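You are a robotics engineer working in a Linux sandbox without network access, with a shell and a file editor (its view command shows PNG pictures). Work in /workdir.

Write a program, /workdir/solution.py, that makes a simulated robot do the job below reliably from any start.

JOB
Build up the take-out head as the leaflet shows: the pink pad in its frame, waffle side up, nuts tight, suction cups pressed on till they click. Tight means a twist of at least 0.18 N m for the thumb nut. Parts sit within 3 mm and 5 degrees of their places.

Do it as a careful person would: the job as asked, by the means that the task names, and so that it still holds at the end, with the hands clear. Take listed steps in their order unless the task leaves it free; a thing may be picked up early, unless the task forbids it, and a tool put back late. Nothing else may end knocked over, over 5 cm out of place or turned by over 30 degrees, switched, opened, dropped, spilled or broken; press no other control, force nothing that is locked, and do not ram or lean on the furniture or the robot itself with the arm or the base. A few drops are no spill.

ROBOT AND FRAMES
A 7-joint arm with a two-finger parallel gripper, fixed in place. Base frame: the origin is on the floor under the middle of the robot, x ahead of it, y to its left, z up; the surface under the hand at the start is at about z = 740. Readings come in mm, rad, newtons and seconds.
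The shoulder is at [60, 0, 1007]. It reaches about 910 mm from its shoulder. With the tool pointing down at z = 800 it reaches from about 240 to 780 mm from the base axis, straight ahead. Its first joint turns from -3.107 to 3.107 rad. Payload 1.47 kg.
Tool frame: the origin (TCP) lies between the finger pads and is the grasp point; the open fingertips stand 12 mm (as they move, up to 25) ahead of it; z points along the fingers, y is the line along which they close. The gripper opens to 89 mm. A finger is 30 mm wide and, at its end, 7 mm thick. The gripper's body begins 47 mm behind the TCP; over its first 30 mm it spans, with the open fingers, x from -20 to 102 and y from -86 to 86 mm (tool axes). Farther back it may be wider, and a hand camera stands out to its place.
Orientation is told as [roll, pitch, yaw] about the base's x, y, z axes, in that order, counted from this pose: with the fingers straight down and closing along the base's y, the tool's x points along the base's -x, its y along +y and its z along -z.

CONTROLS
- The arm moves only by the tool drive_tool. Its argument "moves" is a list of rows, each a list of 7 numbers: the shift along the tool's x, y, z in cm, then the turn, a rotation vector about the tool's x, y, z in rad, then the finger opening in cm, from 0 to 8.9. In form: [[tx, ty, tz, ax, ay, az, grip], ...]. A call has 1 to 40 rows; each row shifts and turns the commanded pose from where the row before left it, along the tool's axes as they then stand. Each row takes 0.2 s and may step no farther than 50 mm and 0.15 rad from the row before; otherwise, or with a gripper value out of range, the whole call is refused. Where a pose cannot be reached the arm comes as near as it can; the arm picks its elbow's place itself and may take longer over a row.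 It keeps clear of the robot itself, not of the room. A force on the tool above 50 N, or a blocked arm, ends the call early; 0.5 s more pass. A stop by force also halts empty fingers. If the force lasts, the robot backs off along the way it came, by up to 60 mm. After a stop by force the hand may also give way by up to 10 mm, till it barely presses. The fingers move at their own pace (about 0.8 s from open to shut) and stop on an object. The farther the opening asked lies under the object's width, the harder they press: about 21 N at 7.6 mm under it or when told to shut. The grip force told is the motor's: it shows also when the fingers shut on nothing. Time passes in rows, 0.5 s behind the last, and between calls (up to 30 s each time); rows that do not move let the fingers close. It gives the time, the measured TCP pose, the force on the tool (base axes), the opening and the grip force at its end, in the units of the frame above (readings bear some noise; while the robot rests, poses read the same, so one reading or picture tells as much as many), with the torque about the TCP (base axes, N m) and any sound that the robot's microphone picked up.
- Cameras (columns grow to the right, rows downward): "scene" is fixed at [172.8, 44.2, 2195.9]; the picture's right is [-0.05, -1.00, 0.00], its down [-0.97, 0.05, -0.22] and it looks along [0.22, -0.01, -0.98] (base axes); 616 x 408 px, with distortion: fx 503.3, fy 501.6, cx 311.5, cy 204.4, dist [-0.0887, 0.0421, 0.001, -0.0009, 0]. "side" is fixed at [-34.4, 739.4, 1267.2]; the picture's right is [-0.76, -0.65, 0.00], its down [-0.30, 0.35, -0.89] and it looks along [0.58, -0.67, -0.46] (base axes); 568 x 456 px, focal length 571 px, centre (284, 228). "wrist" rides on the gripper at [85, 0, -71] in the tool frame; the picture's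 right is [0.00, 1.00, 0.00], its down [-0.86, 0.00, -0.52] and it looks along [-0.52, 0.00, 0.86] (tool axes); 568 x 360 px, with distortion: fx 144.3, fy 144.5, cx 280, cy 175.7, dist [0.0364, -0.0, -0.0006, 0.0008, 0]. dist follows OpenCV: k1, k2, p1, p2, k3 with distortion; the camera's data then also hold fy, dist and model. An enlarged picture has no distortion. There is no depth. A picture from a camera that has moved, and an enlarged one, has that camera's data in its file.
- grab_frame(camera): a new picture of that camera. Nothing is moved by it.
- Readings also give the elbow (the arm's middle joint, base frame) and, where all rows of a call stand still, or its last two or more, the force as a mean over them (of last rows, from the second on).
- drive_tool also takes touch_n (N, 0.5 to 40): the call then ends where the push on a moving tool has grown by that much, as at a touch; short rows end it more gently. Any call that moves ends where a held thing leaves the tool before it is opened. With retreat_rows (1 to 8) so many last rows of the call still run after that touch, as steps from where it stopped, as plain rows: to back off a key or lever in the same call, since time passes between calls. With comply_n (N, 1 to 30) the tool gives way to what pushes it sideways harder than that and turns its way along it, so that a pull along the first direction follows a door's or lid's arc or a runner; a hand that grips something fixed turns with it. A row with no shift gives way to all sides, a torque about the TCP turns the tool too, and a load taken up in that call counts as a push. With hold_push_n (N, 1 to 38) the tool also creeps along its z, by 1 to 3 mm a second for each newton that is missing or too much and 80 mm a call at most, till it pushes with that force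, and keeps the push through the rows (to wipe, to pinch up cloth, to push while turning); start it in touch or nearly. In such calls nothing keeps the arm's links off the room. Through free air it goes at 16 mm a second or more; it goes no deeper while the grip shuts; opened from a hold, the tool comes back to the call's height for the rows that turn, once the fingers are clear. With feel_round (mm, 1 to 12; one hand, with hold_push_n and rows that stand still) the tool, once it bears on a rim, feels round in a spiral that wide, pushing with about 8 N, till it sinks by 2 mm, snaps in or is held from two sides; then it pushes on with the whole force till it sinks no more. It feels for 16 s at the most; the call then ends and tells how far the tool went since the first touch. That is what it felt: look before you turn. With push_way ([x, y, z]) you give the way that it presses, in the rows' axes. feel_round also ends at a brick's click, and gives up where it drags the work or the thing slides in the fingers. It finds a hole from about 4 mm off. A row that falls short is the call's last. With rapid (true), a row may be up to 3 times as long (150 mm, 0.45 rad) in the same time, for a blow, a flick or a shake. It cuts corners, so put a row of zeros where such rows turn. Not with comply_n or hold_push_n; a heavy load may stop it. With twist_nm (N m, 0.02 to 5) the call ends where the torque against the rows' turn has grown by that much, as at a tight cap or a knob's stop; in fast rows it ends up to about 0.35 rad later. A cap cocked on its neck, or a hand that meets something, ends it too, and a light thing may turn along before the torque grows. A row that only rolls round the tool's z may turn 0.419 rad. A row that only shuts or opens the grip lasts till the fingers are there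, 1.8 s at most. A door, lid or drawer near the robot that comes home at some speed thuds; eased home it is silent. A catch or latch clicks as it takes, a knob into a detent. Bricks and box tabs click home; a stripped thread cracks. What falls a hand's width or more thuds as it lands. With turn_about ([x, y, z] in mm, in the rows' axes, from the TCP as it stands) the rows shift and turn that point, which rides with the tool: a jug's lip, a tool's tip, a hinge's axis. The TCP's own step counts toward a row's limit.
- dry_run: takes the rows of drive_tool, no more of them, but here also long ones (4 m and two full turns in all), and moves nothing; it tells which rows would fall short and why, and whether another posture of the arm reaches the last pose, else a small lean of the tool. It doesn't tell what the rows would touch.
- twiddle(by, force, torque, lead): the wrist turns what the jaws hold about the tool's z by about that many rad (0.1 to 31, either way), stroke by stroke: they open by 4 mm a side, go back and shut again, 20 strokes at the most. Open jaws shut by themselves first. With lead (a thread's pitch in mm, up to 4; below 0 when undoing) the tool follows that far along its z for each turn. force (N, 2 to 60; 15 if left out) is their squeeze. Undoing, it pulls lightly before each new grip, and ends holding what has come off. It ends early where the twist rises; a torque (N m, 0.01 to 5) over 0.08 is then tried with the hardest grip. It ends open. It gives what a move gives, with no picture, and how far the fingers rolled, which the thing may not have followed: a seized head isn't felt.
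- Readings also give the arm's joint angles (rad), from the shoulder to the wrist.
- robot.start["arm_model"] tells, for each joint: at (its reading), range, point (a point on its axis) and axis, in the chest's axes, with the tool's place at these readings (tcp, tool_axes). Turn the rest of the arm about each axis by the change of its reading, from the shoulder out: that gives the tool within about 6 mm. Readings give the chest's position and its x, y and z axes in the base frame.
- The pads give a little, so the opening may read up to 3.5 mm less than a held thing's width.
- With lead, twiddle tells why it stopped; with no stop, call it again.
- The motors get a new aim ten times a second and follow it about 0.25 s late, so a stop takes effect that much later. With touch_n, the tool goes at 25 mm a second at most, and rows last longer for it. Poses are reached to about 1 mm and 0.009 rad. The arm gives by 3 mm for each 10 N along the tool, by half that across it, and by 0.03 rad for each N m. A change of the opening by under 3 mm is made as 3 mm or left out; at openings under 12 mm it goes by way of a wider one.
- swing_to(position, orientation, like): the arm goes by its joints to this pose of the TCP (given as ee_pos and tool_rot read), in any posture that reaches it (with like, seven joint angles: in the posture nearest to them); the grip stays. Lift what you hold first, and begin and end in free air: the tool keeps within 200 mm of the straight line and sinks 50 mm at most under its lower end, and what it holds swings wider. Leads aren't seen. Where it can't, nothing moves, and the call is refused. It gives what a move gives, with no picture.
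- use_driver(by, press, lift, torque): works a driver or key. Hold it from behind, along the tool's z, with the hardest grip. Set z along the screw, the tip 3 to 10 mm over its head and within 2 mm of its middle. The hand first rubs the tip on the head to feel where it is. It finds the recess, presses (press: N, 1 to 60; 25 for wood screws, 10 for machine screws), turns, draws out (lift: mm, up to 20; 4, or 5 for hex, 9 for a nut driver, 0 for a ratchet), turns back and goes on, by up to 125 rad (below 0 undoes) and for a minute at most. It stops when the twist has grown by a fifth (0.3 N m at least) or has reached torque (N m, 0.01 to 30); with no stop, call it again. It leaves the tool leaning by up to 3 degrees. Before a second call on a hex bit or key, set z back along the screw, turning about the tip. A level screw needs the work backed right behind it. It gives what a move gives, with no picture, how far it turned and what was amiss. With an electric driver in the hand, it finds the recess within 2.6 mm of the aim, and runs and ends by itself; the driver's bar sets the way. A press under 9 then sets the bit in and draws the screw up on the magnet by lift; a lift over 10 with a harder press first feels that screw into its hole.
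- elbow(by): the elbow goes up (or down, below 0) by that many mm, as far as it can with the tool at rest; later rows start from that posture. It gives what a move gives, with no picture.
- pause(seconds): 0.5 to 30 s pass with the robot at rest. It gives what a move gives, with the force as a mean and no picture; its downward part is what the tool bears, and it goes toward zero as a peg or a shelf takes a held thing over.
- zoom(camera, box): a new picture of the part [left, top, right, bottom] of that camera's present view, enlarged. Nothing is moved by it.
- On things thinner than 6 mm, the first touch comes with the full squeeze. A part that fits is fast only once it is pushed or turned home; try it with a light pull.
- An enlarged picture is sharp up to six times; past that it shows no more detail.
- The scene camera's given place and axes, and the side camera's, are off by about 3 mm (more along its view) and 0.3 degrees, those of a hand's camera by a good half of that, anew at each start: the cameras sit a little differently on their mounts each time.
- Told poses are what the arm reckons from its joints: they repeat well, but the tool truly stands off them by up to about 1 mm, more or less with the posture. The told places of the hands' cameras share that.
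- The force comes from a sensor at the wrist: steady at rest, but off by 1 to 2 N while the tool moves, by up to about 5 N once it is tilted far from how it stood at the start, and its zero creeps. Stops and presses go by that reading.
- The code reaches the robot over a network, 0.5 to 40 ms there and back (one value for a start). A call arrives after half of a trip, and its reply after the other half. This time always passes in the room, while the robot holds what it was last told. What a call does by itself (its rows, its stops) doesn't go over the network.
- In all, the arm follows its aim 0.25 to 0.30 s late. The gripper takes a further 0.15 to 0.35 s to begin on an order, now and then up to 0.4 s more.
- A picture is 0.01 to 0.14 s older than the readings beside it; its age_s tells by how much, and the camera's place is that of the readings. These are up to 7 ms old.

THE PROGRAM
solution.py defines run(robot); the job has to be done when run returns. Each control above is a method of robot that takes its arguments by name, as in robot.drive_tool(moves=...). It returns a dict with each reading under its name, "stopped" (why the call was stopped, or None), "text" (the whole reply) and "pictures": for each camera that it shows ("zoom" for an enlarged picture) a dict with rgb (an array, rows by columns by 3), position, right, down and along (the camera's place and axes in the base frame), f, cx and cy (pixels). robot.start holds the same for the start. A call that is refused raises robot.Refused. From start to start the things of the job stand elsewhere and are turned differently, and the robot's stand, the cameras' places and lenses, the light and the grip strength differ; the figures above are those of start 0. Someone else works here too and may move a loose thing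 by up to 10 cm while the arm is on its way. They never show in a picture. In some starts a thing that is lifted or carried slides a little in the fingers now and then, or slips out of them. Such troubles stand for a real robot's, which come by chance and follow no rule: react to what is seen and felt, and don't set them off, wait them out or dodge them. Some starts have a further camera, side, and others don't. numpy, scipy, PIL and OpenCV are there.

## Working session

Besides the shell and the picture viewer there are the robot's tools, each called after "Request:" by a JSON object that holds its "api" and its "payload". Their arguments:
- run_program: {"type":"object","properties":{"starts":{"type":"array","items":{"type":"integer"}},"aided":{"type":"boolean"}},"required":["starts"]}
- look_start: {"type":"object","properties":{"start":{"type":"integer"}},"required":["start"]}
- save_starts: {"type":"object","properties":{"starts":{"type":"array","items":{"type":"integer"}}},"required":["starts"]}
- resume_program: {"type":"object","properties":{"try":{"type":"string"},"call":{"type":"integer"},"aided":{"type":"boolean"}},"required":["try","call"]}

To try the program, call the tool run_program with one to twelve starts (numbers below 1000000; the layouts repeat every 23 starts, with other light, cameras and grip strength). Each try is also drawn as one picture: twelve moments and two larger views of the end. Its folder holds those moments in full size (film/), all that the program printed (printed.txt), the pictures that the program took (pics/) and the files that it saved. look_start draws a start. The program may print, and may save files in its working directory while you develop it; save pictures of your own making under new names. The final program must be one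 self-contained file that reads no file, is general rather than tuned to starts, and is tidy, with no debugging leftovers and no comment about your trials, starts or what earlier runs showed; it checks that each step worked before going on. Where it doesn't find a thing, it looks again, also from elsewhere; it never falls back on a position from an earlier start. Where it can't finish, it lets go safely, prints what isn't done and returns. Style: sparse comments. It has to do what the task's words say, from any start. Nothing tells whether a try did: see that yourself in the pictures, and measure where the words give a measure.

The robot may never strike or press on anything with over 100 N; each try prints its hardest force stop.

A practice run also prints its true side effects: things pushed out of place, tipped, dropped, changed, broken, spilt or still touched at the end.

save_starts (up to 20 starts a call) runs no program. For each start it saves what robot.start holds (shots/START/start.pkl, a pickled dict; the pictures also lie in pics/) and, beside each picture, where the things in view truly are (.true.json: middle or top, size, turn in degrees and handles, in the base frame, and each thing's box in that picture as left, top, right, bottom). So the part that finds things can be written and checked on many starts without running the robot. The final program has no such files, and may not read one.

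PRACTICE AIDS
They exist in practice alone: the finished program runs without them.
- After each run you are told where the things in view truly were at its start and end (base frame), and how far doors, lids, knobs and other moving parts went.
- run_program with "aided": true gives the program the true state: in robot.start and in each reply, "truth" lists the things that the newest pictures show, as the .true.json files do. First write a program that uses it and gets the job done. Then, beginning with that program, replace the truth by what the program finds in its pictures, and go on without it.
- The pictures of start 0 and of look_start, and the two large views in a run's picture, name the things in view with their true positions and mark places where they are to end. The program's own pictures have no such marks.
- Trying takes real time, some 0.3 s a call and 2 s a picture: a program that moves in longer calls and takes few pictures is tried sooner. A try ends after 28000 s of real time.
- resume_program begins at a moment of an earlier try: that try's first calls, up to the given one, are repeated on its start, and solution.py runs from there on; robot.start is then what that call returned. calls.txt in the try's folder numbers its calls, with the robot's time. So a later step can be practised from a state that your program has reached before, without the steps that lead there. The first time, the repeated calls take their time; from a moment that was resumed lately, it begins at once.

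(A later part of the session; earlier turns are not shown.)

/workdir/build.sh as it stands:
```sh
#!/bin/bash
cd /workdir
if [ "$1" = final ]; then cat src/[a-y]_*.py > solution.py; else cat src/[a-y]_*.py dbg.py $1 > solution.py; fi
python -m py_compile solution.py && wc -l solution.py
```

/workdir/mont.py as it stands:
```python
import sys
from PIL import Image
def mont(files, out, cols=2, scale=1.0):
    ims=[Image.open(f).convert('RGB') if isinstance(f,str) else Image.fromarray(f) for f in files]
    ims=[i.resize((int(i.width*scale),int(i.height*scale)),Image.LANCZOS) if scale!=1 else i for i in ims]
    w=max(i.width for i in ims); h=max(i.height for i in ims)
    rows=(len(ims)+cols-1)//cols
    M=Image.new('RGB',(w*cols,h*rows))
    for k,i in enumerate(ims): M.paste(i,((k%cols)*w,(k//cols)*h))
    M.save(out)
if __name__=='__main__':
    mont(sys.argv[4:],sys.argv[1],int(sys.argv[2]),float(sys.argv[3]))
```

Request:
{"api": "run_program", "payload": {"starts": [12,13,14,15,16,17,18,19,20,21,22,36], "aided": true}}

```text
start 12: the program ran to its end; ended at 1563 s after 902 calls; force stops 0; side effects: none; picture: runs/028_start12/film.png
truly, at the start (base frame, mm): backing plate middle [403.0, 285.0, 746.0], turned 38.0 degrees; pink waffle pad middle [604.0, 410.0, 753.0], turned -50.0 degrees; pad frame middle [745.0, 225.0, 747.0], turned -91.0 degrees; cup arm middle [802.0, -185.0, 759.0], turned 34.0 degrees; cup arm middle [558.0, -24.0, 759.0], turned 141.0 degrees; thumb nut middle [724.0, -121.0, 749.0], turned 8.0 degrees; suction cup middle [537.0, 275.0, 751.0], turned -49.0 degrees; thumb nut middle [586.0, -160.0, 749.0], turned 166.0 degrees; suction cup middle [467.0, 174.0, 751.0], turned 76.0 degrees; thumb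 nut middle [651.0, -155.0, 749.0], turned 11.0 degrees; suction cup middle [500.0, 112.0, 751.0], turned 114.0 degrees; thumb nut middle [748.0, 102.0, 749.0], turned 91.0 degrees; suction cup middle [730.0, 0.0, 751.0], turned 19.0 degrees
truly, at the end (base frame, mm): backing plate middle [620.0, 170.0, 778.0], turned 90.0 degrees; pink waffle pad middle [621.0, 170.0, 793.0], turned -90.0 degrees; pad frame middle [621.0, 170.0, 791.0], turned -90.0 degrees; cup arm middle [620.0, 278.0, 787.0], turned 90.0 degrees; cup arm middle [620.0, 62.0, 787.0], turned 89.0 degrees; thumb nut middle [620.0, 223.0, 807.0], turned -19.0 degrees; suction cup middle [668.0, 278.0, 809.0], turned -80.0 degrees; thumb nut middle [620.0, 278.0, 791.0], turned -52.0 degrees; suction cup middle [572.0, 63.0, 809.0], turned 46.0 degrees; thumb nut middle [620.0, 62.0, 791.0], turned 1.0 degrees; suction cup middle [572.0, 278.0, 809.0], turned -37.0 degrees; thumb nut middle [620.0, 117.0, 807.0], turned 84.0 degrees; suction cup middle [668.0, 61.0, 809.0], turned 18.0 degrees
Trouble: the cup arm slipped out of the fingers.
Trouble: the cup arm slipped out of the fingers.
Trouble: the thumb nut slipped out of the fingers.
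Trouble: the thumb nut slipped out of the fingers.
Trouble: the thumb nut couldn't be reached without touching something.
The take-out head is built.

start 13: the program ran to its end; ended at 1595 s after 896 calls; force stops 0; side effects: none; picture: runs/028_start13/film.png
truly, at the start (base frame, mm): backing plate middle [390.0, 295.0, 746.0], turned -90.0 degrees; pink waffle pad middle [743.0, 265.0, 753.0], turned -27.0 degrees; pad frame middle [709.0, 401.0, 747.0], turned -61.0 degrees; cup arm middle [692.0, -33.0, 759.0], turned 83.0 degrees; cup arm middle [549.0, 18.0, 759.0], turned -78.0 degrees; thumb nut middle [536.0, -72.0, 749.0], turned -168.0 degrees; suction cup middle [750.0, -102.0, 751.0], turned -177.0 degrees; thumb nut middle [623.0, -283.0, 749.0], turned 14.0 degrees; suction cup middle [567.0, -126.0, 751.0], turned -63.0 degrees; thumb nut middle [478.0, -161.0, 749.0], turned 150.0 degrees; suction cup middle [458.0, 178.0, 751.0], turned 60.0 degrees; thumb nut middle [741.0, 118.0, 749.0], turned 31.0 degrees; suction cup middle [642.0, -119.0, 751.0], turned -124.0 degrees
truly, at the end (base frame, mm): backing plate middle [620.0, 219.0, 778.0], turned -90.0 degrees; pink waffle pad middle [620.0, 219.0, 793.0], turned -90.0 degrees; pad frame middle [620.0, 219.0, 791.0], turned -90.0 degrees; cup arm middle [621.0, 328.0, 787.0], turned -90.0 degrees; cup arm middle [621.0, 112.0, 787.0], turned -90.0 degrees; thumb nut middle [620.0, 273.0, 807.0], turned 165.0 degrees; suction cup middle [669.0, 111.0, 809.0], turned -162.0 degrees; thumb nut middle [620.0, 328.0, 791.0], turned 49.0 degrees; suction cup middle [669.0, 328.0, 809.0], turned -17.0 degrees; thumb nut middle [620.0, 112.0, 791.0], turned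 154.0 degrees; suction cup middle [573.0, 112.0, 809.0], turned 30.0 degrees; thumb nut middle [620.0, 167.0, 807.0], turned 21.0 degrees; suction cup middle [573.0, 328.0, 809.0], turned -124.0 degrees
Trouble: the cup arm slipped out of the fingers.
Trouble: the cup arm slipped out of the fingers.
Trouble: the cup arm wasn't where it had been.
Trouble: the cup arm wasn't where it had been.
Trouble: the cup arm slipped out of the fingers.
The take-out head is built.

start 14: the program ran to its end; ended at 1634 s after 874 calls; force stops 0; side effects: none; picture: runs/028_start14/film.png
truly, at the start (base frame, mm): backing plate middle [574.0, 433.0, 746.0], turned 0.0 degrees; pink waffle pad middle [603.0, 558.0, 753.0], turned 94.0 degrees; pad frame middle [752.0, 470.0, 747.0], turned 71.0 degrees; cup arm middle [481.0, 249.0, 759.0], turned 4.0 degrees; cup arm middle [692.0, 98.0, 759.0], turned 179.0 degrees; thumb nut middle [571.0, 99.0, 749.0], turned 154.0 degrees; suction cup middle [694.0, -234.0, 751.0], turned -163.0 degrees; thumb nut middle [785.0, -152.0, 749.0], turned 50.0 degrees; suction cup middle [448.0, 15.0, 751.0], turned 94.0 degrees; thumb nut middle [435.0, -104.0, 749.0], turned -128.0 degrees; suction cup middle [764.0, 100.0, 751.0], turned 85.0 degrees; thumb nut middle [532.0, 147.0, 749.0], turned 90.0 degrees; suction cup middle [332.0, 212.0, 751.0], turned -126.0 degrees
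truly, at the end (base frame, mm): backing plate middle [620.0, 270.0, 778.0], turned 90.0 degrees; pink waffle pad middle [620.0, 270.0, 793.0], turned 90.0 degrees; pad frame middle [620.0, 270.0, 791.0], turned 90.0 degrees; cup arm middle [621.0, 162.0, 787.0], turned -90.0 degrees; cup arm middle [620.0, 378.0, 787.0], turned 90.0 degrees; thumb nut middle [620.0, 323.0, 807.0], turned 97.0 degrees; suction cup middle [668.0, 377.0, 809.0], turned -45.0 degrees; thumb nut middle [620.0, 378.0, 791.0], turned 68.0 degrees; suction cup middle [573.0, 162.0, 809.0], turned 94.0 degrees; thumb nut middle [620.0, 162.0, 791.0], turned -118.0 degrees; suction cup middle [669.0, 162.0, 809.0], turned 84.0 degrees; thumb nut middle [620.0, 217.0, 807.0], turned 79.0 degrees; suction cup middle [572.0, 378.0, 809.0], turned -141.0 degrees
Trouble: the backing plate slipped out of the fingers.
Trouble: the backing plate slipped out of the fingers.
Trouble: the backing plate slipped out of the fingers.
Trouble: the backing plate slipped out of the fingers.
Trouble: the pad frame slipped out of the fingers.
Trouble: the cup arm slipped out of the fingers.
The take-out head is built.

start 15: the program ran to its end; ended at 1742 s after 958 calls; force stops 0; side effects: none; picture: runs/028_start15/film.png
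truly, at the start (base frame, mm): backing plate middle [495.0, 506.0, 746.0], turned 56.0 degrees; pink waffle pad middle [514.0, 378.0, 753.0], turned -6.0 degrees; pad frame middle [677.0, 431.0, 747.0], turned 130.0 degrees; cup arm middle [707.0, 246.0, 759.0], turned -173.0 degrees; cup arm middle [418.0, 102.0, 759.0], turned 14.0 degrees; thumb nut middle [746.0, -81.0, 749.0], turned 150.0 degrees; suction cup middle [459.0, 227.0, 751.0], turned -55.0 degrees; thumb nut middle [844.0, -134.0, 749.0], turned 170.0 degrees; suction cup middle [496.0, 90.0, 751.0], turned 136.0 degrees; thumb nut middle [645.0, -287.0, 749.0], turned -28.0 degrees; suction cup middle [671.0, 104.0, 751.0], turned -37.0 degrees; thumb nut middle [549.0, -258.0, 749.0], turned -62.0 degrees; suction cup middle [689.0, -93.0, 751.0], turned 154.0 degrees
truly, at the end (base frame, mm): backing plate middle [620.0, 220.0, 778.0], turned 90.0 degrees; pink waffle pad middle [620.0, 220.0, 793.0], turned -90.0 degrees; pad frame middle [620.0, 220.0, 791.0], turned 90.0 degrees; cup arm middle [620.0, 328.0, 787.0], turned 90.0 degrees; cup arm middle [620.0, 112.0, 787.0], turned -90.0 degrees; thumb nut middle [620.0, 167.0, 807.0], turned 154.0 degrees; suction cup middle [572.0, 328.0, 809.0], turned -55.0 degrees; thumb nut middle [620.0, 328.0, 791.0], turned 123.0 degrees; suction cup middle [572.0, 112.0, 809.0], turned 122.0 degrees; thumb nut middle [620.0, 112.0, 791.0], turned -8.0 degrees; suction cup middle [668.0, 328.0, 809.0], turned -36.0 degrees; thumb nut middle [620.0, 273.0, 807.0], turned -69.0 degrees; suction cup middle [668.0, 112.0, 809.0], turned 169.0 degrees
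Trouble: the arm was stopped (stopped in row 7: the force on the tool changed by as much as was asked).
Trouble: the pad frame wasn't where it had been.
Trouble: the thumb nut slipped out of the fingers.
Trouble: the thumb nut wasn't where it had been.
Trouble: the thumb nut slipped out of the fingers.
Trouble: the cup arm slipped out of the fingers.
Trouble: the cup arm slipped out of the fingers.
Trouble: the cup arm slipped out of the fingers.
Trouble: the thumb nut slipped out of the fingers.
The take-out head is built.

start 16: the program ran to its end; ended at 2529 s after 1325 calls; force stops 0; side effects: none; picture: runs/028_start16/film.png
truly, at the start (base frame, mm): backing plate middle [540.0, 345.0, 746.0], turned 105.0 degrees; pink waffle pad middle [673.0, 383.0, 753.0], turned -18.0 degrees; pad frame middle [541.0, 492.0, 747.0], turned -142.0 degrees; cup arm middle [651.0, 31.0, 759.0], turned -17.0 degrees; cup arm middle [631.0, -178.0, 759.0], turned 89.0 degrees; thumb nut middle [533.0, -4.0, 749.0], turned 134.0 degrees; suction cup middle [527.0, 215.0, 751.0], turned 144.0 degrees; thumb nut middle [512.0, 126.0, 749.0], turned -23.0 degrees; suction cup middle [460.0, 5.0, 751.0], turned 172.0 degrees; thumb nut middle [772.0, 133.0, 749.0], turned -101.0 degrees; suction cup middle [584.0, -294.0, 751.0], turned -180.0 degrees; thumb nut middle [852.0, -161.0, 749.0], turned -17.0 degrees; suction cup middle [484.0, 71.0, 751.0], turned 11.0 degrees
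truly, at the end (base frame, mm): backing plate middle [620.0, 220.0, 778.0], turned 90.0 degrees; pink waffle pad middle [620.0, 220.0, 793.0], turned -90.0 degrees; pad frame middle [620.0, 220.0, 791.0], turned -90.0 degrees; cup arm middle [621.0, 112.0, 787.0], turned -90.0 degrees; cup arm middle [621.0, 328.0, 787.0], turned 90.0 degrees; thumb nut middle [620.0, 273.0, 807.0], turned 119.0 degrees; suction cup middle [669.0, 328.0, 809.0], turned 95.0 degrees; thumb nut middle [620.0, 167.0, 807.0], turned -46.0 degrees; suction cup middle [669.0, 111.0, 809.0], turned -172.0 degrees; thumb nut middle [620.0, 328.0, 791.0], turned -159.0 degrees; suction cup middle [573.0, 328.0, 809.0], turned -120.0 degrees; thumb nut middle [620.0, 112.0, 791.0], turned -28.0 degrees; suction cup middle [573.0, 112.0, 809.0], turned 10.0 degrees
Trouble: the thumb nut slipped out of the fingers.
Trouble: the arm was stopped (fell short).
Trouble: the thumb nut slipped out of the fingers.
Trouble: the thumb nut slipped out of the fingers.
Trouble: the thumb nut wasn't where it had been.
Trouble: the thumb nut slipped out of the fingers.
Trouble: the cup arm slipped out of the fingers.
Trouble: the cup arm slipped out of the fingers.
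Trouble: the cup arm slipped out of the fingers.
Trouble: the cup arm slipped out of the fingers.
Trouble: the cup arm couldn't be reached without touching something.
Trouble: the cup arm couldn't be reached without touching something.
Trouble: the suction cup slipped out of the fingers.
Trouble: the suction cup slipped out of the fingers.
Trouble: the suction cup wasn't where it had been.
The take-out head is built.

start 17: the program ran to its end; ended at 828 s after 302 calls; force stops 0; side effects: none; picture: runs/028_start17/film.png
truly, at the start (base frame, mm): backing plate middle [540.0, 446.0, 746.0], turned -4.0 degrees; pink waffle pad middle [677.0, 505.0, 753.0], turned -18.0 degrees; pad frame middle [776.0, 447.0, 747.0], turned 107.0 degrees; cup arm middle [558.0, -225.0, 759.0], turned 27.0 degrees; cup arm middle [418.0, 238.0, 759.0], turned -115.0 degrees; thumb nut middle [810.0, -50.0, 749.0], turned 107.0 degrees; suction cup middle [485.0, 63.0, 751.0], turned -125.0 degrees; thumb nut middle [490.0, -7.0, 749.0], turned -173.0 degrees; suction cup middle [759.0, -81.0, 751.0], turned -166.0 degrees; thumb nut middle [617.0, -20.0, 749.0], turned 85.0 degrees; suction cup middle [687.0, 63.0, 751.0], turned -12.0 degrees; thumb nut middle [548.0, 181.0, 749.0], turned 170.0 degrees; suction cup middle [538.0, -130.0, 751.0], turned 55.0 degrees
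truly, at the end (base frame, mm): backing plate middle [670.0, 270.0, 778.0], turned -90.0 degrees; pink waffle pad middle [847.0, 490.0, 763.0], turned 91.0 degrees; pad frame middle [778.0, 445.0, 747.0], turned 108.0 degrees; cup arm middle [558.0, -225.0, 759.0], turned 27.0 degrees; cup arm middle [418.0, 238.0, 759.0], turned -115.0 degrees; thumb nut middle [810.0, -50.0, 749.0], turned 107.0 degrees; suction cup middle [485.0, 63.0, 751.0], turned -125.0 degrees; thumb nut middle [490.0, -7.0, 749.0], turned -173.0 degrees; suction cup middle [759.0, -81.0, 751.0], turned -166.0 degrees; thumb nut middle [617.0, -20.0, 749.0], turned 85.0 degrees; suction cup middle [687.0, 63.0, 751.0], turned -12.0 degrees; thumb nut middle [548.0, 181.0, 749.0], turned 170.0 degrees; suction cup middle [538.0, -130.0, 751.0], turned 55.0 degrees
Trouble: the backing plate slipped out of the fingers.
Trouble: the pad slipped out of the fingers.
Trouble: the pad slipped out of the fingers.
Trouble: the pad slipped out of the fingers.
Trouble: the pad slipped out of the fingers.
Trouble: the pad slipped out of the fingers.
Trouble: the hand can't get at the pad.
Trouble: the hand can't get at the pad.
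Trouble: the hand can't get at the pad.
Trouble: the hand can't get at the pad.
Trouble: the hand can't get at the pad.
Trouble: the hand can't get at the pad.
Trouble: the hand can't get at the pad.
Trouble: the hand can't get at the pad.
Trouble: the hand can't get at the pad.
Trouble: the hand can't get at the pad.
Not done: pad and frame, and the steps after it.

start 18: the program ran to its end; ended at 1635 s after 922 calls; force stops 0; side effects: none; picture: runs/028_start18/film.png
truly, at the start (base frame, mm): backing plate middle [447.0, 395.0, 746.0], turned -126.0 degrees; pink waffle pad middle [528.0, 172.0, 753.0], turned 51.0 degrees; pad frame middle [736.0, 428.0, 747.0], turned -19.0 degrees; cup arm middle [558.0, -266.0, 759.0], turned -150.0 degrees; cup arm middle [490.0, 74.0, 759.0], turned 113.0 degrees; thumb nut middle [690.0, -148.0, 749.0], turned 154.0 degrees; suction cup middle [776.0, 180.0, 751.0], turned 128.0 degrees; thumb nut middle [795.0, -225.0, 749.0], turned -49.0 degrees; suction cup middle [731.0, -27.0, 751.0], turned 132.0 degrees; thumb nut middle [666.0, -275.0, 749.0], turned 166.0 degrees; suction cup middle [585.0, -76.0, 751.0], turned 169.0 degrees; thumb nut middle [698.0, -83.0, 749.0], turned 161.0 degrees; suction cup middle [743.0, -137.0, 751.0], turned 151.0 degrees
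truly, at the end (base frame, mm): backing plate middle [670.0, 70.0, 778.0], turned -90.0 degrees; pink waffle pad middle [670.0, 70.0, 793.0], turned 90.0 degrees; pad frame middle [670.0, 69.0, 791.0], turned -90.0 degrees; cup arm middle [670.0, 178.0, 787.0], turned -90.0 degrees; cup arm middle [670.0, -38.0, 787.0], turned 90.0 degrees; thumb nut middle [670.0, 123.0, 807.0], turned 128.0 degrees; suction cup middle [718.0, 177.0, 809.0], turned 129.0 degrees; thumb nut middle [670.0, -38.0, 791.0], turned -55.0 degrees; suction cup middle [622.0, -38.0, 809.0], turned 133.0 degrees; thumb nut middle [670.0, 178.0, 791.0], turned -174.0 degrees; suction cup middle [622.0, 178.0, 809.0], turned 86.0 degrees; thumb nut middle [670.0, 17.0, 807.0], turned 137.0 degrees; suction cup middle [718.0, -38.0, 809.0], turned 136.0 degrees
Trouble: the pad frame slipped out of the fingers.
Trouble: the pad frame slipped out of the fingers.
Trouble: the cup arm slipped out of the fingers.
Trouble: the cup arm slipped out of the fingers.
Trouble: the suction cup wasn't where it had been.
Trouble: the suction cup slipped out of the fingers.
Trouble: the suction cup couldn't be reached without touching something.
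The take-out head is built.

start 19: the program ran to its end; ended at 1357 s after 779 calls; force stops 1, the hardest at 50 N; side effects: none; picture: runs/028_start19/film.png
truly, at the start (base frame, mm): backing plate middle [404.0, 476.0, 746.0], turned -33.0 degrees; pink waffle pad middle [727.0, 395.0, 753.0], turned 114.0 degrees; pad frame middle [634.0, 552.0, 747.0], turned 40.0 degrees; cup arm middle [608.0, -14.0, 759.0], turned 46.0 degrees; cup arm middle [456.0, 322.0, 759.0], turned -23.0 degrees; thumb nut middle [450.0, -87.0, 749.0], turned 83.0 degrees; suction cup middle [524.0, 344.0, 751.0], turned -78.0 degrees; thumb nut middle [688.0, 87.0, 749.0], turned 169.0 degrees; suction cup middle [538.0, 77.0, 751.0], turned 59.0 degrees; thumb nut middle [719.0, -29.0, 749.0], turned 61.0 degrees; suction cup middle [410.0, 11.0, 751.0], turned -84.0 degrees; thumb nut middle [640.0, -104.0, 749.0], turned -63.0 degrees; suction cup middle [747.0, 104.0, 751.0], turned 94.0 degrees
truly, at the end (base frame, mm): backing plate middle [620.0, 269.0, 778.0], turned -90.0 degrees; pink waffle pad middle [620.0, 270.0, 793.0], turned 90.0 degrees; pad frame middle [620.0, 270.0, 791.0], turned 90.0 degrees; cup arm middle [621.0, 162.0, 787.0], turned -90.0 degrees; cup arm middle [621.0, 378.0, 787.0], turned -90.0 degrees; thumb nut middle [620.0, 378.0, 791.0], turned 105.0 degrees; suction cup middle [573.0, 378.0, 809.0], turned -77.0 degrees; thumb nut middle [620.0, 217.0, 807.0], turned 159.0 degrees; suction cup middle [573.0, 162.0, 809.0], turned 44.0 degrees; thumb nut middle [620.0, 323.0, 807.0], turned 20.0 degrees; suction cup middle [669.0, 378.0, 809.0], turned 157.0 degrees; thumb nut middle [620.0, 162.0, 791.0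], turned -55.0 degrees; suction cup middle [669.0, 162.0, 809.0], turned 95.0 degrees
Trouble: the pad frame slipped out of the fingers.
Trouble: the pad frame slipped out of the fingers.
The take-out head is built.

start 20: the program ran to its end; ended at 1063 s after 678 calls; force stops 0; side effects: none; picture: runs/028_start20/film.png
truly, at the start (base frame, mm): backing plate middle [470.0, 361.0, 746.0], turned 157.0 degrees; pink waffle pad middle [714.0, 325.0, 753.0], turned 146.0 degrees; pad frame middle [501.0, 535.0, 747.0], turned -67.0 degrees; cup arm middle [805.0, -113.0, 759.0], turned -104.0 degrees; cup arm middle [467.0, 82.0, 759.0], turned -164.0 degrees; thumb nut middle [623.0, -208.0, 749.0], turned -27.0 degrees; suction cup middle [634.0, 381.0, 751.0], turned 74.0 degrees; thumb nut middle [746.0, 1.0, 749.0], turned -4.0 degrees; suction cup middle [804.0, -1.0, 751.0], turned -180.0 degrees; thumb nut middle [526.0, 148.0, 749.0], turned -32.0 degrees; suction cup middle [589.0, -102.0, 751.0], turned 142.0 degrees; thumb nut middle [717.0, 62.0, 749.0], turned 78.0 degrees; suction cup middle [655.0, -38.0, 751.0], turned -75.0 degrees
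truly, at the end (base frame, mm): backing plate middle [621.0, 220.0, 778.0], turned 90.0 degrees; pink waffle pad middle [621.0, 220.0, 793.0], turned 90.0 degrees; pad frame middle [620.0, 221.0, 791.0], turned -90.0 degrees; cup arm middle [620.0, 328.0, 787.0], turned -90.0 degrees; cup arm middle [621.0, 112.0, 787.0], turned 90.0 degrees; thumb nut middle [620.0, 328.0, 791.0], turned -5.0 degrees; suction cup middle [668.0, 328.0, 809.0], turned 74.0 degrees; thumb nut middle [620.0, 112.0, 791.0], turned -15.0 degrees; suction cup middle [669.0, 112.0, 809.0], turned -164.0 degrees; thumb nut middle [620.0, 167.0, 807.0], turned -58.0 degrees; suction cup middle [572.0, 328.0, 809.0], turned 123.0 degrees; thumb nut middle [620.0, 273.0, 807.0], turned 34.0 degrees; suction cup middle [573.0, 112.0, 809.0], turned -90.0 degrees
Trouble: the suction cup slipped out of the fingers.
The take-out head is built.

start 21: the program ran to its end; ended at 1096 s after 658 calls; force stops 0; side effects: none; picture: runs/028_start21/film.png
truly, at the start (base frame, mm): backing plate middle [716.0, 200.0, 746.0], turned 104.0 degrees; pink waffle pad middle [492.0, 300.0, 753.0], turned -60.0 degrees; pad frame middle [700.0, 370.0, 747.0], turned 153.0 degrees; cup arm middle [481.0, -53.0, 759.0], turned -134.0 degrees; cup arm middle [614.0, -244.0, 759.0], turned 35.0 degrees; thumb nut middle [649.0, -156.0, 749.0], turned -7.0 degrees; suction cup middle [512.0, 121.0, 751.0], turned -48.0 degrees; thumb nut middle [796.0, -203.0, 749.0], turned -99.0 degrees; suction cup middle [614.0, -105.0, 751.0], turned -93.0 degrees; thumb nut middle [671.0, -16.0, 749.0], turned 3.0 degrees; suction cup middle [450.0, 135.0, 751.0], turned 21.0 degrees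; thumb nut middle [345.0, -190.0, 749.0], turned -173.0 degrees; suction cup middle [740.0, -262.0, 751.0], turned 163.0 degrees
truly, at the end (base frame, mm): backing plate middle [620.0, 120.0, 778.0], turned 90.0 degrees; pink waffle pad middle [621.0, 121.0, 793.0], turned -90.0 degrees; pad frame middle [620.0, 120.0, 791.0], turned -90.0 degrees; cup arm middle [620.0, 12.0, 787.0], turned -91.0 degrees; cup arm middle [621.0, 228.0, 787.0], turned 90.0 degrees; thumb nut middle [620.0, 173.0, 807.0], turned -36.0 degrees; suction cup middle [668.0, 11.0, 809.0], turned -62.0 degrees; thumb nut middle [620.0, 12.0, 791.0], turned -110.0 degrees; suction cup middle [572.0, 13.0, 809.0], turned -93.0 degrees; thumb nut middle [620.0, 67.0, 807.0], turned -95.0 degrees; suction cup middle [669.0, 228.0, 809.0], turned 21.0 degrees; thumb nut middle [620.0, 228.0, 791.0], turned -154.0 degrees; suction cup middle [573.0, 228.0, 809.0], turned -152.0 degrees
Trouble: the pad frame slipped out of the fingers.
Trouble: the cup arm slipped out of the fingers.
The take-out head is built.

start 22: the program ran to its end; ended at 2142 s after 1210 calls; force stops 0; side effects: none; picture: runs/028_start22/film.png
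truly, at the start (base frame, mm): backing plate middle [463.0, 396.0, 746.0], turned -62.0 degrees; pink waffle pad middle [734.0, 245.0, 753.0], turned -126.0 degrees; pad frame middle [696.0, 415.0, 747.0], turned 164.0 degrees; cup arm middle [396.0, -222.0, 759.0], turned -162.0 degrees; cup arm middle [675.0, -43.0, 759.0], turned -18.0 degrees; thumb nut middle [576.0, -310.0, 749.0], turned 3.0 degrees; suction cup middle [525.0, -174.0, 751.0], turned -36.0 degrees; thumb nut middle [868.0, -138.0, 749.0], turned -8.0 degrees; suction cup middle [451.0, -68.0, 751.0], turned -109.0 degrees; thumb nut middle [713.0, -195.0, 749.0], turned 39.0 degrees; suction cup middle [506.0, 130.0, 751.0], turned 7.0 degrees; thumb nut middle [501.0, -60.0, 749.0], turned 18.0 degrees; suction cup middle [641.0, -202.0, 751.0], turned -42.0 degrees
truly, at the end (base frame, mm): backing plate middle [620.0, 119.0, 778.0], turned -90.0 degrees; pink waffle pad middle [621.0, 120.0, 793.0], turned -90.0 degrees; pad frame middle [620.0, 119.0, 791.0], turned 90.0 degrees; cup arm middle [620.0, 228.0, 787.0], turned 90.0 degrees; cup arm middle [620.0, 12.0, 787.0], turned -90.0 degrees; thumb nut middle [620.0, 228.0, 791.0], turned 26.0 degrees; suction cup middle [572.0, 228.0, 809.0], turned 24.0 degrees; thumb nut middle [620.0, 12.0, 791.0], turned -14.0 degrees; suction cup middle [572.0, 11.0, 809.0], turned -92.0 degrees; thumb nut middle [620.0, 173.0, 807.0], turned 10.0 degrees; suction cup middle [668.0, 227.0, 809.0], turned -66.0 degrees; thumb nut middle [620.0, 67.0, 807.0], turned -6.0 degrees; suction cup middle [668.0, 12.0, 809.0], turned -26.0 degrees
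Trouble: the backing plate slipped out of the fingers.
Trouble: the cup arm slipped out of the fingers.
Trouble: the cup arm slipped out of the fingers.
Trouble: the cup arm slipped out of the fingers.
Trouble: the cup arm slipped out of the fingers.
Trouble: the cup arm wasn't where it had been.
Trouble: the cup arm slipped out of the fingers.
Trouble: the cup arm slipped out of the fingers.
Trouble: the cup arm slipped out of the fingers.
Trouble: the suction cup wasn't where it had been.
The take-out head is built.

start 36: the program ran to its end; ended at 2029 s after 811 calls; force stops 0; side effects: none; picture: runs/028_start36/film.png
truly, at the start (base frame, mm): backing plate middle [390.0, 295.0, 746.0], turned -90.0 degrees; pink waffle pad middle [743.0, 265.0, 753.0], turned -27.0 degrees; pad frame middle [709.0, 401.0, 747.0], turned -61.0 degrees; cup arm middle [692.0, -33.0, 759.0], turned 83.0 degrees; cup arm middle [549.0, 18.0, 759.0], turned -78.0 degrees; thumb nut middle [536.0, -72.0, 749.0], turned -168.0 degrees; suction cup middle [750.0, -102.0, 751.0], turned -177.0 degrees; thumb nut middle [623.0, -283.0, 749.0], turned 14.0 degrees; suction cup middle [567.0, -126.0, 751.0], turned -63.0 degrees; thumb nut middle [478.0, -161.0, 749.0], turned 150.0 degrees; suction cup middle [458.0, 178.0, 751.0], turned 60.0 degrees; thumb nut middle [741.0, 118.0, 749.0], turned 31.0 degrees; suction cup middle [642.0, -119.0, 751.0], turned -124.0 degrees
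truly, at the end (base frame, mm): backing plate middle [620.0, 220.0, 778.0], turned -90.0 degrees; pink waffle pad middle [621.0, 220.0, 793.0], turned -90.0 degrees; pad frame middle [621.0, 220.0, 791.0], turned -90.0 degrees; cup arm middle [620.0, 112.0, 787.0], turned 90.0 degrees; cup arm middle [701.0, -6.0, 750.0], turned 92.0 degrees; thumb nut middle [620.0, 167.0, 807.0], turned 171.0 degrees; suction cup middle [750.0, -102.0, 751.0], turned -177.0 degrees; thumb nut middle [620.0, 273.0, 807.0], turned 33.0 degrees; suction cup middle [567.0, -126.0, 751.0], turned -63.0 degrees; thumb nut middle [340.0, 29.0, 749.0], turned 135.0 degrees; suction cup middle [458.0, 178.0, 751.0], turned 60.0 degrees; thumb nut middle [430.0, 330.0, 749.0], turned 15.0 degrees; suction cup middle [642.0, -119.0, 751.0], turned -124.0 degrees
Trouble: the backing plate slipped out of the fingers.
Trouble: the backing plate slipped out of the fingers.
Trouble: the pad slipped out of the fingers.
Trouble: the thumb nut slipped out of the fingers.
Trouble: the thumb nut wasn't where it had been.
Trouble: the thumb nut slipped out of the fingers.
Trouble: the cup arm slipped out of the fingers.
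Trouble: the hand can't get at the cup arm.
Trouble: the hand can't get at the cup arm.
Trouble: the cup arm wasn't where it had been.
Trouble: the hand can't get at the cup arm.
Trouble: the hand can't get at the cup arm.
Trouble: the hand can't get at the cup arm.
Trouble: the hand can't get at the cup arm.
Trouble: the hand can't get at the cup arm.
Trouble: the hand can't get at the cup arm.
Trouble: the hand can't get at the cup arm.
Trouble: the hand can't get at the cup arm.
Trouble: the hand can't get at the cup arm.
Trouble: the hand can't get at the cup arm.
Trouble: the hand can't get at the cup arm.
Trouble: the hand can't get at the cup arm.
Trouble: the hand can't get at the cup arm.
Trouble: the hand can't get at the cup arm.
Trouble: the hand can't get at the cup arm.
Not done: cup arm, and the steps after it.
```

```bash
cd /workdir && ./build.sh final && cmp solution.py tmp/solution_027.py; grep -n -B14 -A6 "force on the tool\|50 N" runs/028_start19/log.txt | cut -c1-200 | head -60
```

```text
1794 solution.py
82-APPROACH <pad [727.5 395.7 740.0 y1.995 l0.000]> . -> None
83-DRAG <pad [727.5 395.7 740.0 y1.995 l0.000]>
84-  #58 dr 13  t100 724.8 395.4 884.2 | 0.01 0.35 3.08 F -0.5 0.3 -0.3 Mz 0.0 g 0.0 22.8 q3 0.03  
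85-  #59 dr 4  t101 725.1 396.3 841.4 | -0.01 0.35 3.07 F -0.6 0.4 0.3 Mz -0.01 g 0.0 22.9 q3 0.03  
86-  #60 zoom wrist pic 20
87-EXAMINE <pad [727.5 395.7 740.0 y1.995 l0.000]> [727.5 395.7 740.0 y1.995 l0.000] -> ([726.4 395.0 740.1 y1.994 l0.000] 0.91)
88-  #61 dr 1  t104 727.9 395.6 827.0 | -0.0 0.36 3.08 F -0.5 0.2 0.3 Mz 0.0 g 0.0 22.2 q3 0.02  
89-APPROACH <pad [726.4 395.0 740.1 y1.994 l0.000]> . -> Way([732.1 394.6 794.1 y-0.065 l0.350] 0 None)
90-  #62 dr 5 touch_n=5 t108 731.2 394.7 803.2 | -0.0 0.36 3.08 F -0.6 0.1 0.3 Mz 0.01 g 0.0 22.9 q3 0.02  
91-  #63 dr 6 touch_n=3.5 t109 731.3 395.1 793.4 | -0.0 0.35 3.08 F -0.8 0.2 1.2 Mz -0.01 g 0.0 22.6 q3 0.02 TOUCH 
92-  #64 dr 2  t111 730.2 394.5 793.5 | -0.0 0.36 3.08 F -0.1 1.0 2.0 Mz -0.01 g 0.0 23.0 q3 0.02  
93-  #65 dr 3  t112 730.2 394.6 793.3 | -0.0 0.36 3.08 F -1.7 -0.2 4.7 Mz -0.01 g 0.0 22.3 q3 0.02  
94-  #66 dr 3  t113 730.2 394.6 793.2 | -0.0 0.36 3.08 F -2.9 -0.9 6.0 Mz 0.0 g 0.0 21.1 q3 0.02  
95-LOWER 793.13 5.0 -> 0.07
96:  #67 dr 40 touch_n=14 t120 729.7 255.9 793.5 | 0.0 0.35 3.08 F -1.5 -0.8 2.9 Mz -0.01 g 0.0 21.7 q3 0.02 stopped in row 31: the force on the tool passed its limit at 50 N (the readings are from af
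97-  #68 dr 1  t121 730.1 258.4 793.5 | -0.01 0.35 3.08 F -0.2 -1.6 2.6 Mz 0.01 g 0.0 23.1 q3 0.02  
98-  #69 dr 2  t122 729.4 260.0 793.5 | -0.01 0.35 3.08 F -0.9 -0.6 1.5 Mz -0.01 g 0.0 23.0 q3 0.02  
99-  #70 dr 4  t123 721.0 260.4 838.5 | -0.01 0.35 3.08 F -0.6 0.3 0.3 Mz -0.02 g 0.0 22.3 q3 0.03  
100-SEARCH pad [726.38, 256.27, 753.1]
101-  #71 dr 5  t125 702.1 260.9 909.4 | -0.01 0.01 2.99 F 0.3 0.5 -0.5 Mz 0.0 g 30.0 0.1 q3 0.11  
102-  #72 dr 3  t126 702.1 260.0 910.3 | -0.01 0.0 2.99 F 0.1 0.2 0.1 Mz -0.01 g 30.0 0.1 q3 0.11  
```

```bash
cd /workdir && grep -v "^  #" runs/028_start17/log.txt | grep -n "DROP\|TROUBLE\|LOCATE\|FETCH\|DRAG\|APPROACH\|SET_DOWN" | cut -c1-190 | head -40; echo; grep -v "^  #" runs/028_start36/log.txt | grep -n "DROP\|TROUBLE\|LOCATE\|FETCH\|DRAG\|APPROACH\|SET_DOWN\|LOOSE" | cut -c1-230 | grep -A22 "DROP cup arm" | head -40
```

```text
12:APPROACH <backing plate [540.2 446.6 740.0 y3.083 l0.000]> . -> Way([540.2 446.6 764.1 y-0.058 l0.000] 64.6 [0.0 0.0 24.1 y3.142 l0.000])
15:DROP backing plate row 3
16:TROUBLE in lay the backing plate slipped out of the fingers
23:LOCATE 3 <backing plate [556.9 438.7 741.3 y2.528 l0.044]> up [-0.02, 0.04, 1.0] worth 1.63 cpu 64.38
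28:APPROACH <backing plate [557.5 439.0 739.9 y2.524 l0.000]> . -> Way([557.5 439.0 764.1 y2.524 l0.000] 64.6 [0.0 0.0 24.1 y3.142 l0.000])
38:APPROACH <pad [675.3 505.2 740.0 y2.829 l0.000]> . -> None
39:FETCH <pad [675.3 505.2 740.0 y2.829 l0.000]>
42:APPROACH <pad [676.8 505.6 740.2 y2.821 l0.000]> . -> Way([655.4 512.7 770.1 y-0.320 l0.700] 53.0 [22.5 0.0 29.9 y3.142 l0.700])
43:SET_DOWN
47:APPROACH <pad [490.3 420.8 740.0 y-3.138 l0.000]> . -> Way([490.3 420.8 770.4 y0.004 l0.000] 53.0 [0.0 0.0 30.4 y3.142 l0.000])
50:TROUBLE in lay the pad slipped out of the fingers
57:LOCATE 3 <pad [576.1 348.7 740.6 y2.487 l0.035]> up [0.0, 0.03, 1.0] worth 2.51 cpu 47.18
62:APPROACH <pad [577.2 348.8 740.2 y2.484 l0.000]> . -> Way([577.2 348.8 770.6 y2.484 l0.000] 53.0 [0.0 0.0 30.4 y3.142 l0.000])
65:DROP pad row 4
66:TROUBLE in lay the pad slipped out of the fingers
73:LOCATE 3 <pad [559.8 272.8 767.2 y0.774 l0.015]> up [0.0, 0.02, -1.0] worth 1.31 cpu 38.9
76:FETCH <pad [559.9 272.7 766.0 y0.774 l0.000]>
79:APPROACH <pad [561.0 272.9 766.2 y0.770 l0.000]> . -> Way([557.4 269.4 768.1 y0.770 l0.942] 53.0 [-14.8 0.0 38.1 y3.142 l0.628])
80:SET_DOWN
81:TROUBLE in lay the pad slipped out of the fingers
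88:LOCATE 3 <pad [562.2 270.4 767.4 y0.518 l0.006]> up [0.0, -0.0, -1.0] worth 1.09 cpu 67.88
91:FETCH <pad [562.2 270.5 766.0 y0.518 l0.000]>
94:APPROACH <pad [562.2 269.5 766.1 y0.521 l0.000]> . -> Way([560.0 273.3 766.0 y-1.050 l1.047] 75.0 [0.0 -12.9 26.4 y-1.571 l0.524])
95:SET_DOWN
97:FETCH <pad [470.6 413.5 762.1 y1.047 l1.571]>
100:APPROACH <pad [470.8 412.8 762.3 y1.043 l1.571]> . -> Way([448.6 425.8 766.4 y2.614 l0.524] 75.0 [0.0 -4.1 25.8 y1.571 l1.047])
101:SET_DOWN
102:TROUBLE in lay the pad slipped out of the fingers
109:LOCATE 3 <pad [528.4 429.4 766.5 y1.908 l0.085]> up [0.01, -0.08, -1.0] worth 1.0 cpu 114.96
112:FETCH <pad [527.3 429.2 766.0 y1.908 l0.000]>
115:APPROACH <pad [528.3 429.8 765.9 y1.906 l0.000]> . -> Way([530.4 423.9 766.9 y1.906 l1.047] 53.0 [-14.1 0.0 39.3 y3.142 l0.524])
116:SET_DOWN
118:FETCH <pad [453.4 431.8 772.9 y-1.423 l1.571]>
121:APPROACH <pad [452.8 434.3 773.3 y-0.237 l1.571]> . -> Way([466.4 411.0 779.5 y-1.044 l0.524] 53.0 [-6.2 0.0 27.0 y0.000 l1.047])
122:SET_DOWN
123:DROP pad row 4
124:TROUBLE in lay the pad slipped out of the fingers
133:LOCATE 1 <pad [834.6 484.3 784.5 y2.967 l1.112]> up [0.89, 0.07, 0.44] worth 2.0 cpu 50.27
136:FETCH <pad [834.6 484.3 784.5 y2.967 l1.112]>
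138:APPROACH <pad [834.6 484.3 784.5 y2.967 l1.112]> . -> None

227:DROP cup arm row 6
228:TROUBLE in lay the cup arm slipped out of the fingers
233:LOOSE cup(567,-127,740) cup(750,-103,740) cup(642,-120,740) cup(458,179,740) arm(693,-34,740) nut(431,330,740) nut(340,29,740)
235:LOCATE 3 <cup arm [693.1 -34.0 741.2 y3.032 l0.012]> up [-0.01, 0.01, 1.0] worth 1.31 cpu 136.16
237:LOOSE cup(567,-127,740) cup(750,-103,740) cup(642,-120,740) cup(458,179,740) arm(693,-34,740) nut(431,330,740) nut(340,29,740) *arm(703,7,740)
239:LOCATE 3 <cup arm [258.3 -430.3 746.4 y0.002 l1.438]> up [0.01, 0.99, -0.13] worth -0.54 cpu 124.18
241:LOCATE 3 <cup arm [648.6 152.9 785.7 y1.634 l1.528]> up [0.45, -0.89, 0.04] worth 0.34 cpu 99.35
243:LOCATE 3 <cup arm [664.4 212.7 773.1 y1.546 l1.428]> up [0.13, -0.98, 0.14] worth 0.23 cpu 52.81
245:LOCATE 3 <cup arm [572.9 225.0 764.8 y1.531 l1.159]> up [0.1, 0.91, -0.4] worth 0.54 cpu 66.83
247:LOOSE cup(567,-127,740) cup(750,-103,740) cup(642,-120,740) cup(458,179,740) arm(693,-34,740) nut(431,330,740) nut(340,29,740)
249:LOOSE cup(567,-127,740) cup(750,-103,740) cup(642,-120,740) cup(458,179,740) arm(693,-34,740) nut(431,330,740) nut(340,29,740)
251:LOCATE 3 <cup arm [631.0 -60.6 842.6 y0.533 l1.061]> up [-0.55, -0.68, -0.49] worth -0.37 cpu 61.42
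253:LOOSE cup(567,-127,740) cup(750,-103,740) cup(642,-120,740) cup(458,179,740) arm(693,-34,740) nut(431,330,740) nut(340,29,740)
255:LOCATE 3 <cup arm [692.5 -33.8 740.7 y3.036 l0.016]> up [0.01, -0.01, 1.0] worth 1.24 cpu 54.53
257:LOOSE cup(567,-127,740) cup(750,-103,740) cup(642,-120,740) cup(458,179,740) arm(693,-34,740) nut(431,330,740) nut(340,29,740)
259:LOOSE cup(567,-127,740) cup(750,-103,740) cup(642,-120,740) cup(458,179,740) arm(693,-34,740) nut(431,330,740) nut(340,29,740)
261:LOCATE 3 <cup arm [570.1 245.5 818.8 y1.724 l0.717]> up [0.64, -0.14, -0.75] worth -0.03 cpu 55.57
263:LOOSE cup(567,-127,740) cup(750,-103,740) cup(642,-120,740) cup(458,179,740) arm(693,-34,740) nut(431,330,740) nut(340,29,740)
265:LOOSE cup(567,-127,740) cup(750,-103,740) cup(642,-120,740) cup(458,179,740) arm(693,-34,740) nut(431,330,740) nut(340,29,740)
267:LOCATE 3 <cup arm [589.5 274.1 824.5 y1.587 l1.366]> up [-0.11, 0.97, -0.2] worth 0.14 cpu 58.23
269:LOOSE cup(567,-127,740) cup(750,-103,740) cup(642,-120,740) cup(458,179,740) arm(693,-34,740) nut(431,330,740) nut(340,29,740) *arm(707,5,740)
271:LOOSE cup(567,-127,740) cup(750,-103,740) cup(642,-120,740) cup(458,179,740) arm(693,-34,740) nut(431,330,740) nut(340,29,740)
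273:LOOSE cup(567,-127,740) cup(750,-103,740) cup(642,-120,740) cup(458,179,740) arm(693,-34,740) nut(431,330,740) nut(340,29,740)
```

```bash
cd /workdir && grep -v "^  #" runs/028_start36/log.txt | sed -n '274,420p' | grep -v "^LOOSE\|^UPDATE\|^IDENTIFY\|^CLEAR\|^LOWER\|^IN_HAND" | cut -c1-170 | head -48; grep "^LOOSE" runs/028_start36/log.txt | tail -1;  grep "^FIND_LEAFLET\|^CALIBRATE" runs/028_start36/log.txt; sed -n 102,112p runs/028_start19/log.txt | cut -c1-200; sed -n 96p runs/028_start19/log.txt; cat dev.py
```

```text
LOCATE 3 <cup arm [419.6 -435.1 738.8 y-0.031 l0.201]> up [-0.02, 0.2, 0.98] worth -0.7 cpu 54.38
LOCATE 1 <cup arm [612.0 -772.2 750.4 y1.592 l0.373]> up [0.06, -0.36, 0.93] worth 0.69 cpu 15.54
LAY cup arm [620.6 112.2 768.3 y-3.141 l0.000] 28.5
FETCH <cup arm [612.0 -772.2 746.9 y1.592 l0.373]>
PICK <cup arm [612.0 -772.2 746.9 y1.592 l0.373]>
APPROACH <cup arm [612.0 -772.2 746.9 y1.592 l0.373]> . -> None
DRAG <cup arm [612.0 -772.2 746.9 y1.592 l0.373]>
APPROACH <cup arm [612.0 -772.2 746.9 y1.592 l0.373]> . -> None
TROUBLE in lay the hand can't get at the cup arm
LAY cup arm [620.6 112.2 768.3 y-3.141 l0.000] 28.5
FETCH <cup arm [612.0 -772.2 746.9 y1.592 l0.373]>
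PICK <cup arm [612.0 -772.2 746.9 y1.592 l0.373]>
APPROACH <cup arm [612.0 -772.2 746.9 y1.592 l0.373]> . -> None
DRAG <cup arm [612.0 -772.2 746.9 y1.592 l0.373]>
APPROACH <cup arm [612.0 -772.2 746.9 y1.592 l0.373]> . -> None
TROUBLE in lay the hand can't get at the cup arm
LAY cup arm [620.6 112.2 768.3 y-3.141 l0.000] 28.5
PICK <cup arm [693.1 -33.9 740.0 y3.015 l0.000]> [620.6 112.2 768.3 y-3.141 l0.000]
EXAMINE <cup arm [693.1 -33.9 740.0 y3.015 l0.000]> [693.1 -33.9 740.0 y3.015 l0.000] -> ([692.0 -33.9 740.0 y3.029 l0.000] 0.73)
TROUBLE in lay the cup arm wasn't where it had been
FIND_LOST
SEARCH cup arm [693.05, -33.88, 759.0]
LOCATE 3 <cup arm [692.8 -33.9 741.0 y3.033 l0.012]> up [-0.01, -0.0, 1.0] worth 1.45 cpu 45.29
LAY cup arm [620.6 112.2 768.3 y-3.141 l0.000] 28.5
PICK <cup arm [692.6 -33.9 740.0 y3.033 l0.000]> [620.6 112.2 768.3 y-3.141 l0.000]
EXAMINE <cup arm [692.6 -33.9 740.0 y3.033 l0.000]> [692.6 -33.9 740.0 y3.033 l0.000] -> ([692.2 -33.7 740.1 y3.030 l0.000] 0.72)
APPROACH <cup arm [692.2 -33.7 740.1 y3.030 l0.000]> . -> Way([692.2 -33.7 771.0 y-0.111 l0.000] 29.0 [0.0 0.0 31.0 y3.142 l0.000])
INSERT [620.6 112.2 768.3 y-3.141 l0.000] 28.5 1.6 6.0
RUB [620.7 112.2 798.9 y0.001 l0.000] -> True
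RUB [620.7 112.2 798.9 y0.001 l0.000] -> True
CONFIRM <cup arm [620.1 112.4 768.0 y-3.141 l0.000]> [620.6 112.2 768.3 y-3.141 l0.000]
EXAMINE <cup arm [620.1 112.4 768.0 y-3.141 l0.000]> [620.6 112.2 768.3 y-3.141 l0.000] -> ([620.4 112.8 768.5 y-3.140 l0.007] 0.78)
LAY cup arm [620.4 328.2 768.3 y-3.141 l0.000] 28.5
FETCH <cup arm [612.0 -772.2 746.9 y1.592 l0.373]>
PICK <cup arm [612.0 -772.2 746.9 y1.592 l0.373]>
APPROACH <cup arm [612.0 -772.2 746.9 y1.592 l0.373]> . -> None
DRAG <cup arm [612.0 -772.2 746.9 y1.592 l0.373]>
APPROACH <cup arm [612.0 -772.2 746.9 y1.592 l0.373]> . -> None
TROUBLE in lay the hand can't get at the cup arm
LAY cup arm [620.4 328.2 768.3 y-3.141 l0.000] 28.5
FETCH <cup arm [612.0 -772.2 746.9 y1.592 l0.373]>
PICK <cup arm [612.0 -772.2 746.9 y1.592 l0.373]>
APPROACH <cup arm [612.0 -772.2 746.9 y1.592 l0.373]> . -> None
DRAG <cup arm [612.0 -772.2 746.9 y1.592 l0.373]>
APPROACH <cup arm [612.0 -772.2 746.9 y1.592 l0.373]> . -> None
TROUBLE in lay the hand can't get at the cup arm
LAY cup arm [620.4 328.2 768.3 y-3.141 l0.000] 28.5
FETCH <cup arm [612.0 -772.2 746.9 y1.592 l0.373]>
LOOSE cup(567,-127,740) cup(750,-103,740) cup(642,-120,740) cup(458,179,740) nut(431,330,740) nut(340,29,740) arm(612,-772,747) *arm(693,-34,740)
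FIND_LEAFLET . -> True
CALIBRATE . [617.3 218.0 740.0 y1.571 l0.000] -> [620.5 220.2 740.0 y1.572 l0.000]
  #72 dr 3  t126 702.1 260.0 910.3 | -0.01 0.0 2.99 F 0.1 0.2 0.1 Mz -0.01 g 30.0 0.1 q3 0.11  
  #73 zoom wrist pic 21
UPDATE . -> .
LOOSE cup(524,344,740) cup(538,76,740) cup(410,9,740) cup(748,103,740) nut(720,-30,740) nut(641,-105,740) nut(450,-88,740) nut(689,87,740) frame(634,552,740) arm(455,322,740) arm(609,-15,740) *pad(734
IDENTIFY pad [733.99, 279.64, 752.92]
  #74 dr 6  t133 676.8 338.6 924.8 | -0.0 0.3 2.33 F 0.1 0.0 -0.3 Mz 0.02 g 30.0 0.1 q3 -0.11  
  #75 dr 3  t135 676.2 339.8 922.9 | 0.0 0.3 2.34 F 0.0 -0.1 -0.1 Mz 0.03 g 30.0 0.1 q3 -0.11  
  #76 zoom wrist pic 22
  #77 dr 5  t136 653.2 296.3 924.1 | 0.0 0.3 2.93 F -0.6 0.6 0.2 Mz -0.02 g 30.0 0.0 q3 0.01  
  #78 dr 3  t138 653.1 296.6 923.6 | 0.0 0.3 2.93 F -0.8 0.5 0.3 Mz -0.01 g 30.0 0.1 q3 0.01  
  #79 zoom wrist pic 23
  #67 dr 40 touch_n=14 t120 729.7 255.9 793.5 | 0.0 0.35 3.08 F -1.5 -0.8 2.9 Mz -0.01 g 0.0 21.7 q3 0.02 stopped in row 31: the force on the tool passed its limit at 50 N (the readings are from after the stop); the commanded pose is now the measured one 
import pickle, glob
from mont import mont
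for f in sorted(glob.glob('/workdir/src/[a-y]_*.py')): exec(open(f).read())
def overlay(view, items, gamma=.55, scale=2, crop=False):
    img=((view.rgb/255.)**gamma*255).astype(np.uint8); img=cv2.resize(img,None,fx=scale,fy=scale,interpolation=cv2.INTER_CUBIC); allp=[]
    for shape,at,covers in items:
        t=Trace(view,shape,inverse(view.at)@at,covers,3); o,w=t.peaks()
        for p,oo,ww in zip(t.pixels,o,w):
            q=((p+.5)*scale-.5)*8
            cv2.circle(img,(int(q[0]),int(q[1])),8,(0,255,0) if ww>.5 and abs(oo)<1.3 else (255,0,0),-1,cv2.LINE_AA,3); allp.append(q/8)
    if crop and allp:
        a=np.array(allp); lo=np.maximum(a.min(0)-25,0).astype(int); hi=(a.max(0)+25).astype(int); img=img[lo[1]:hi[1],lo[0]:hi[0]]
    return np.ascontiguousarray(img)
import json
from PIL import Image
def pics(run):
    return sorted(glob.glob(f'{run}/pics/*_zoom.png'),key=lambda f:int(f.split('/')[-1].split('_')[0]))
def loadpic(f):
    d=json.load(open(f[:-4]+'.json')); d['rgb']=np.array(Image.open(f).convert('RGB')); return d
def gam(rgb,g=.6): return ((rgb/255.)**g*255).astype(np.uint8)
def loadview(run,n,mount=None):
    d=pickle.load(open(f'{run}/views.pkl','rb'))[n]; p=loadpic(pics(run)[n])
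    v=View(p,d['at'] if mount is None else d['arm']@mount,hand_shape(d['gap']).placed(d['arm']) if d['camera']=='wrist' else ()); v.arm=d['arm']; v.gap=d['gap']; return v
M0=pose((84.22,-1.13,-70.31),Rotation.from_matrix([[.0021,-.8551,-.5184],[1,.0033,-.0014],[.0029,-.5184,.8551]]).as_matrix())
def show(run,ns,cols=3,size=(426,270),out='/workdir/tmp/a.png'):
    ims=[cv2.resize(gam(loadview(run,n).rgb) if not isinstance(n,np.ndarray) else n,size,interpolation=cv2.INTER_AREA) for n in ns]
    for i,n in zip(ims,ns):
        if not isinstance(n,np.ndarray): cv2.putText(i,str(n),(4,16),0,.55,(255,255,0),1,cv2.LINE_AA)
    mont(ims,out,cols)
```

```bash
cd /workdir && grep -n -A4 "^SEARCH cup arm\|^LOCATE 3 <cup arm \[693.1\|^LOCATE 3 <cup arm \[692.5" runs/028_start36/log.txt | grep "pic\|LOCATE\|SEARCH" | head; grep -n -B12 "^LOCATE 3 <cup arm \[693.1" runs/028_start36/log.txt | grep pic; grep -n "LOCATE" runs/028_start19/log.txt | head -2
```

```text
780:SEARCH cup arm [619.8, 112.6, 759.0]
783-  #552 zoom wrist pic 89
796:LOCATE 3 <cup arm [693.1 -34.0 741.2 y3.032 l0.012]> up [-0.01, 0.01, 1.0] worth 1.31 cpu 136.16
799-  #564 zoom scene pic 93
800-  #565 zoom scene pic 94
893:LOCATE 3 <cup arm [692.5 -33.8 740.7 y3.036 l0.016]> up [0.01, -0.01, 1.0] worth 1.24 cpu 54.53
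897-  #642 zoom wrist pic 123
1026:SEARCH cup arm [693.05, -33.88, 759.0]
1029-  #720 zoom wrist pic 144
789-  #555 zoom wrist pic 90
792-  #558 zoom wrist pic 91
795-  #561 zoom wrist pic 92
116:LOCATE 3 <pad [732.9 279.5 738.7 y1.929 l0.052]> up [0.01, 0.05, 1.0] worth 2.91 cpu 83.53
156:LOCATE 3 <pad [736.7 191.3 739.5 y1.940 l0.048]> up [-0.0, 0.05, 1.0] worth 2.66 cpu 68.07
```

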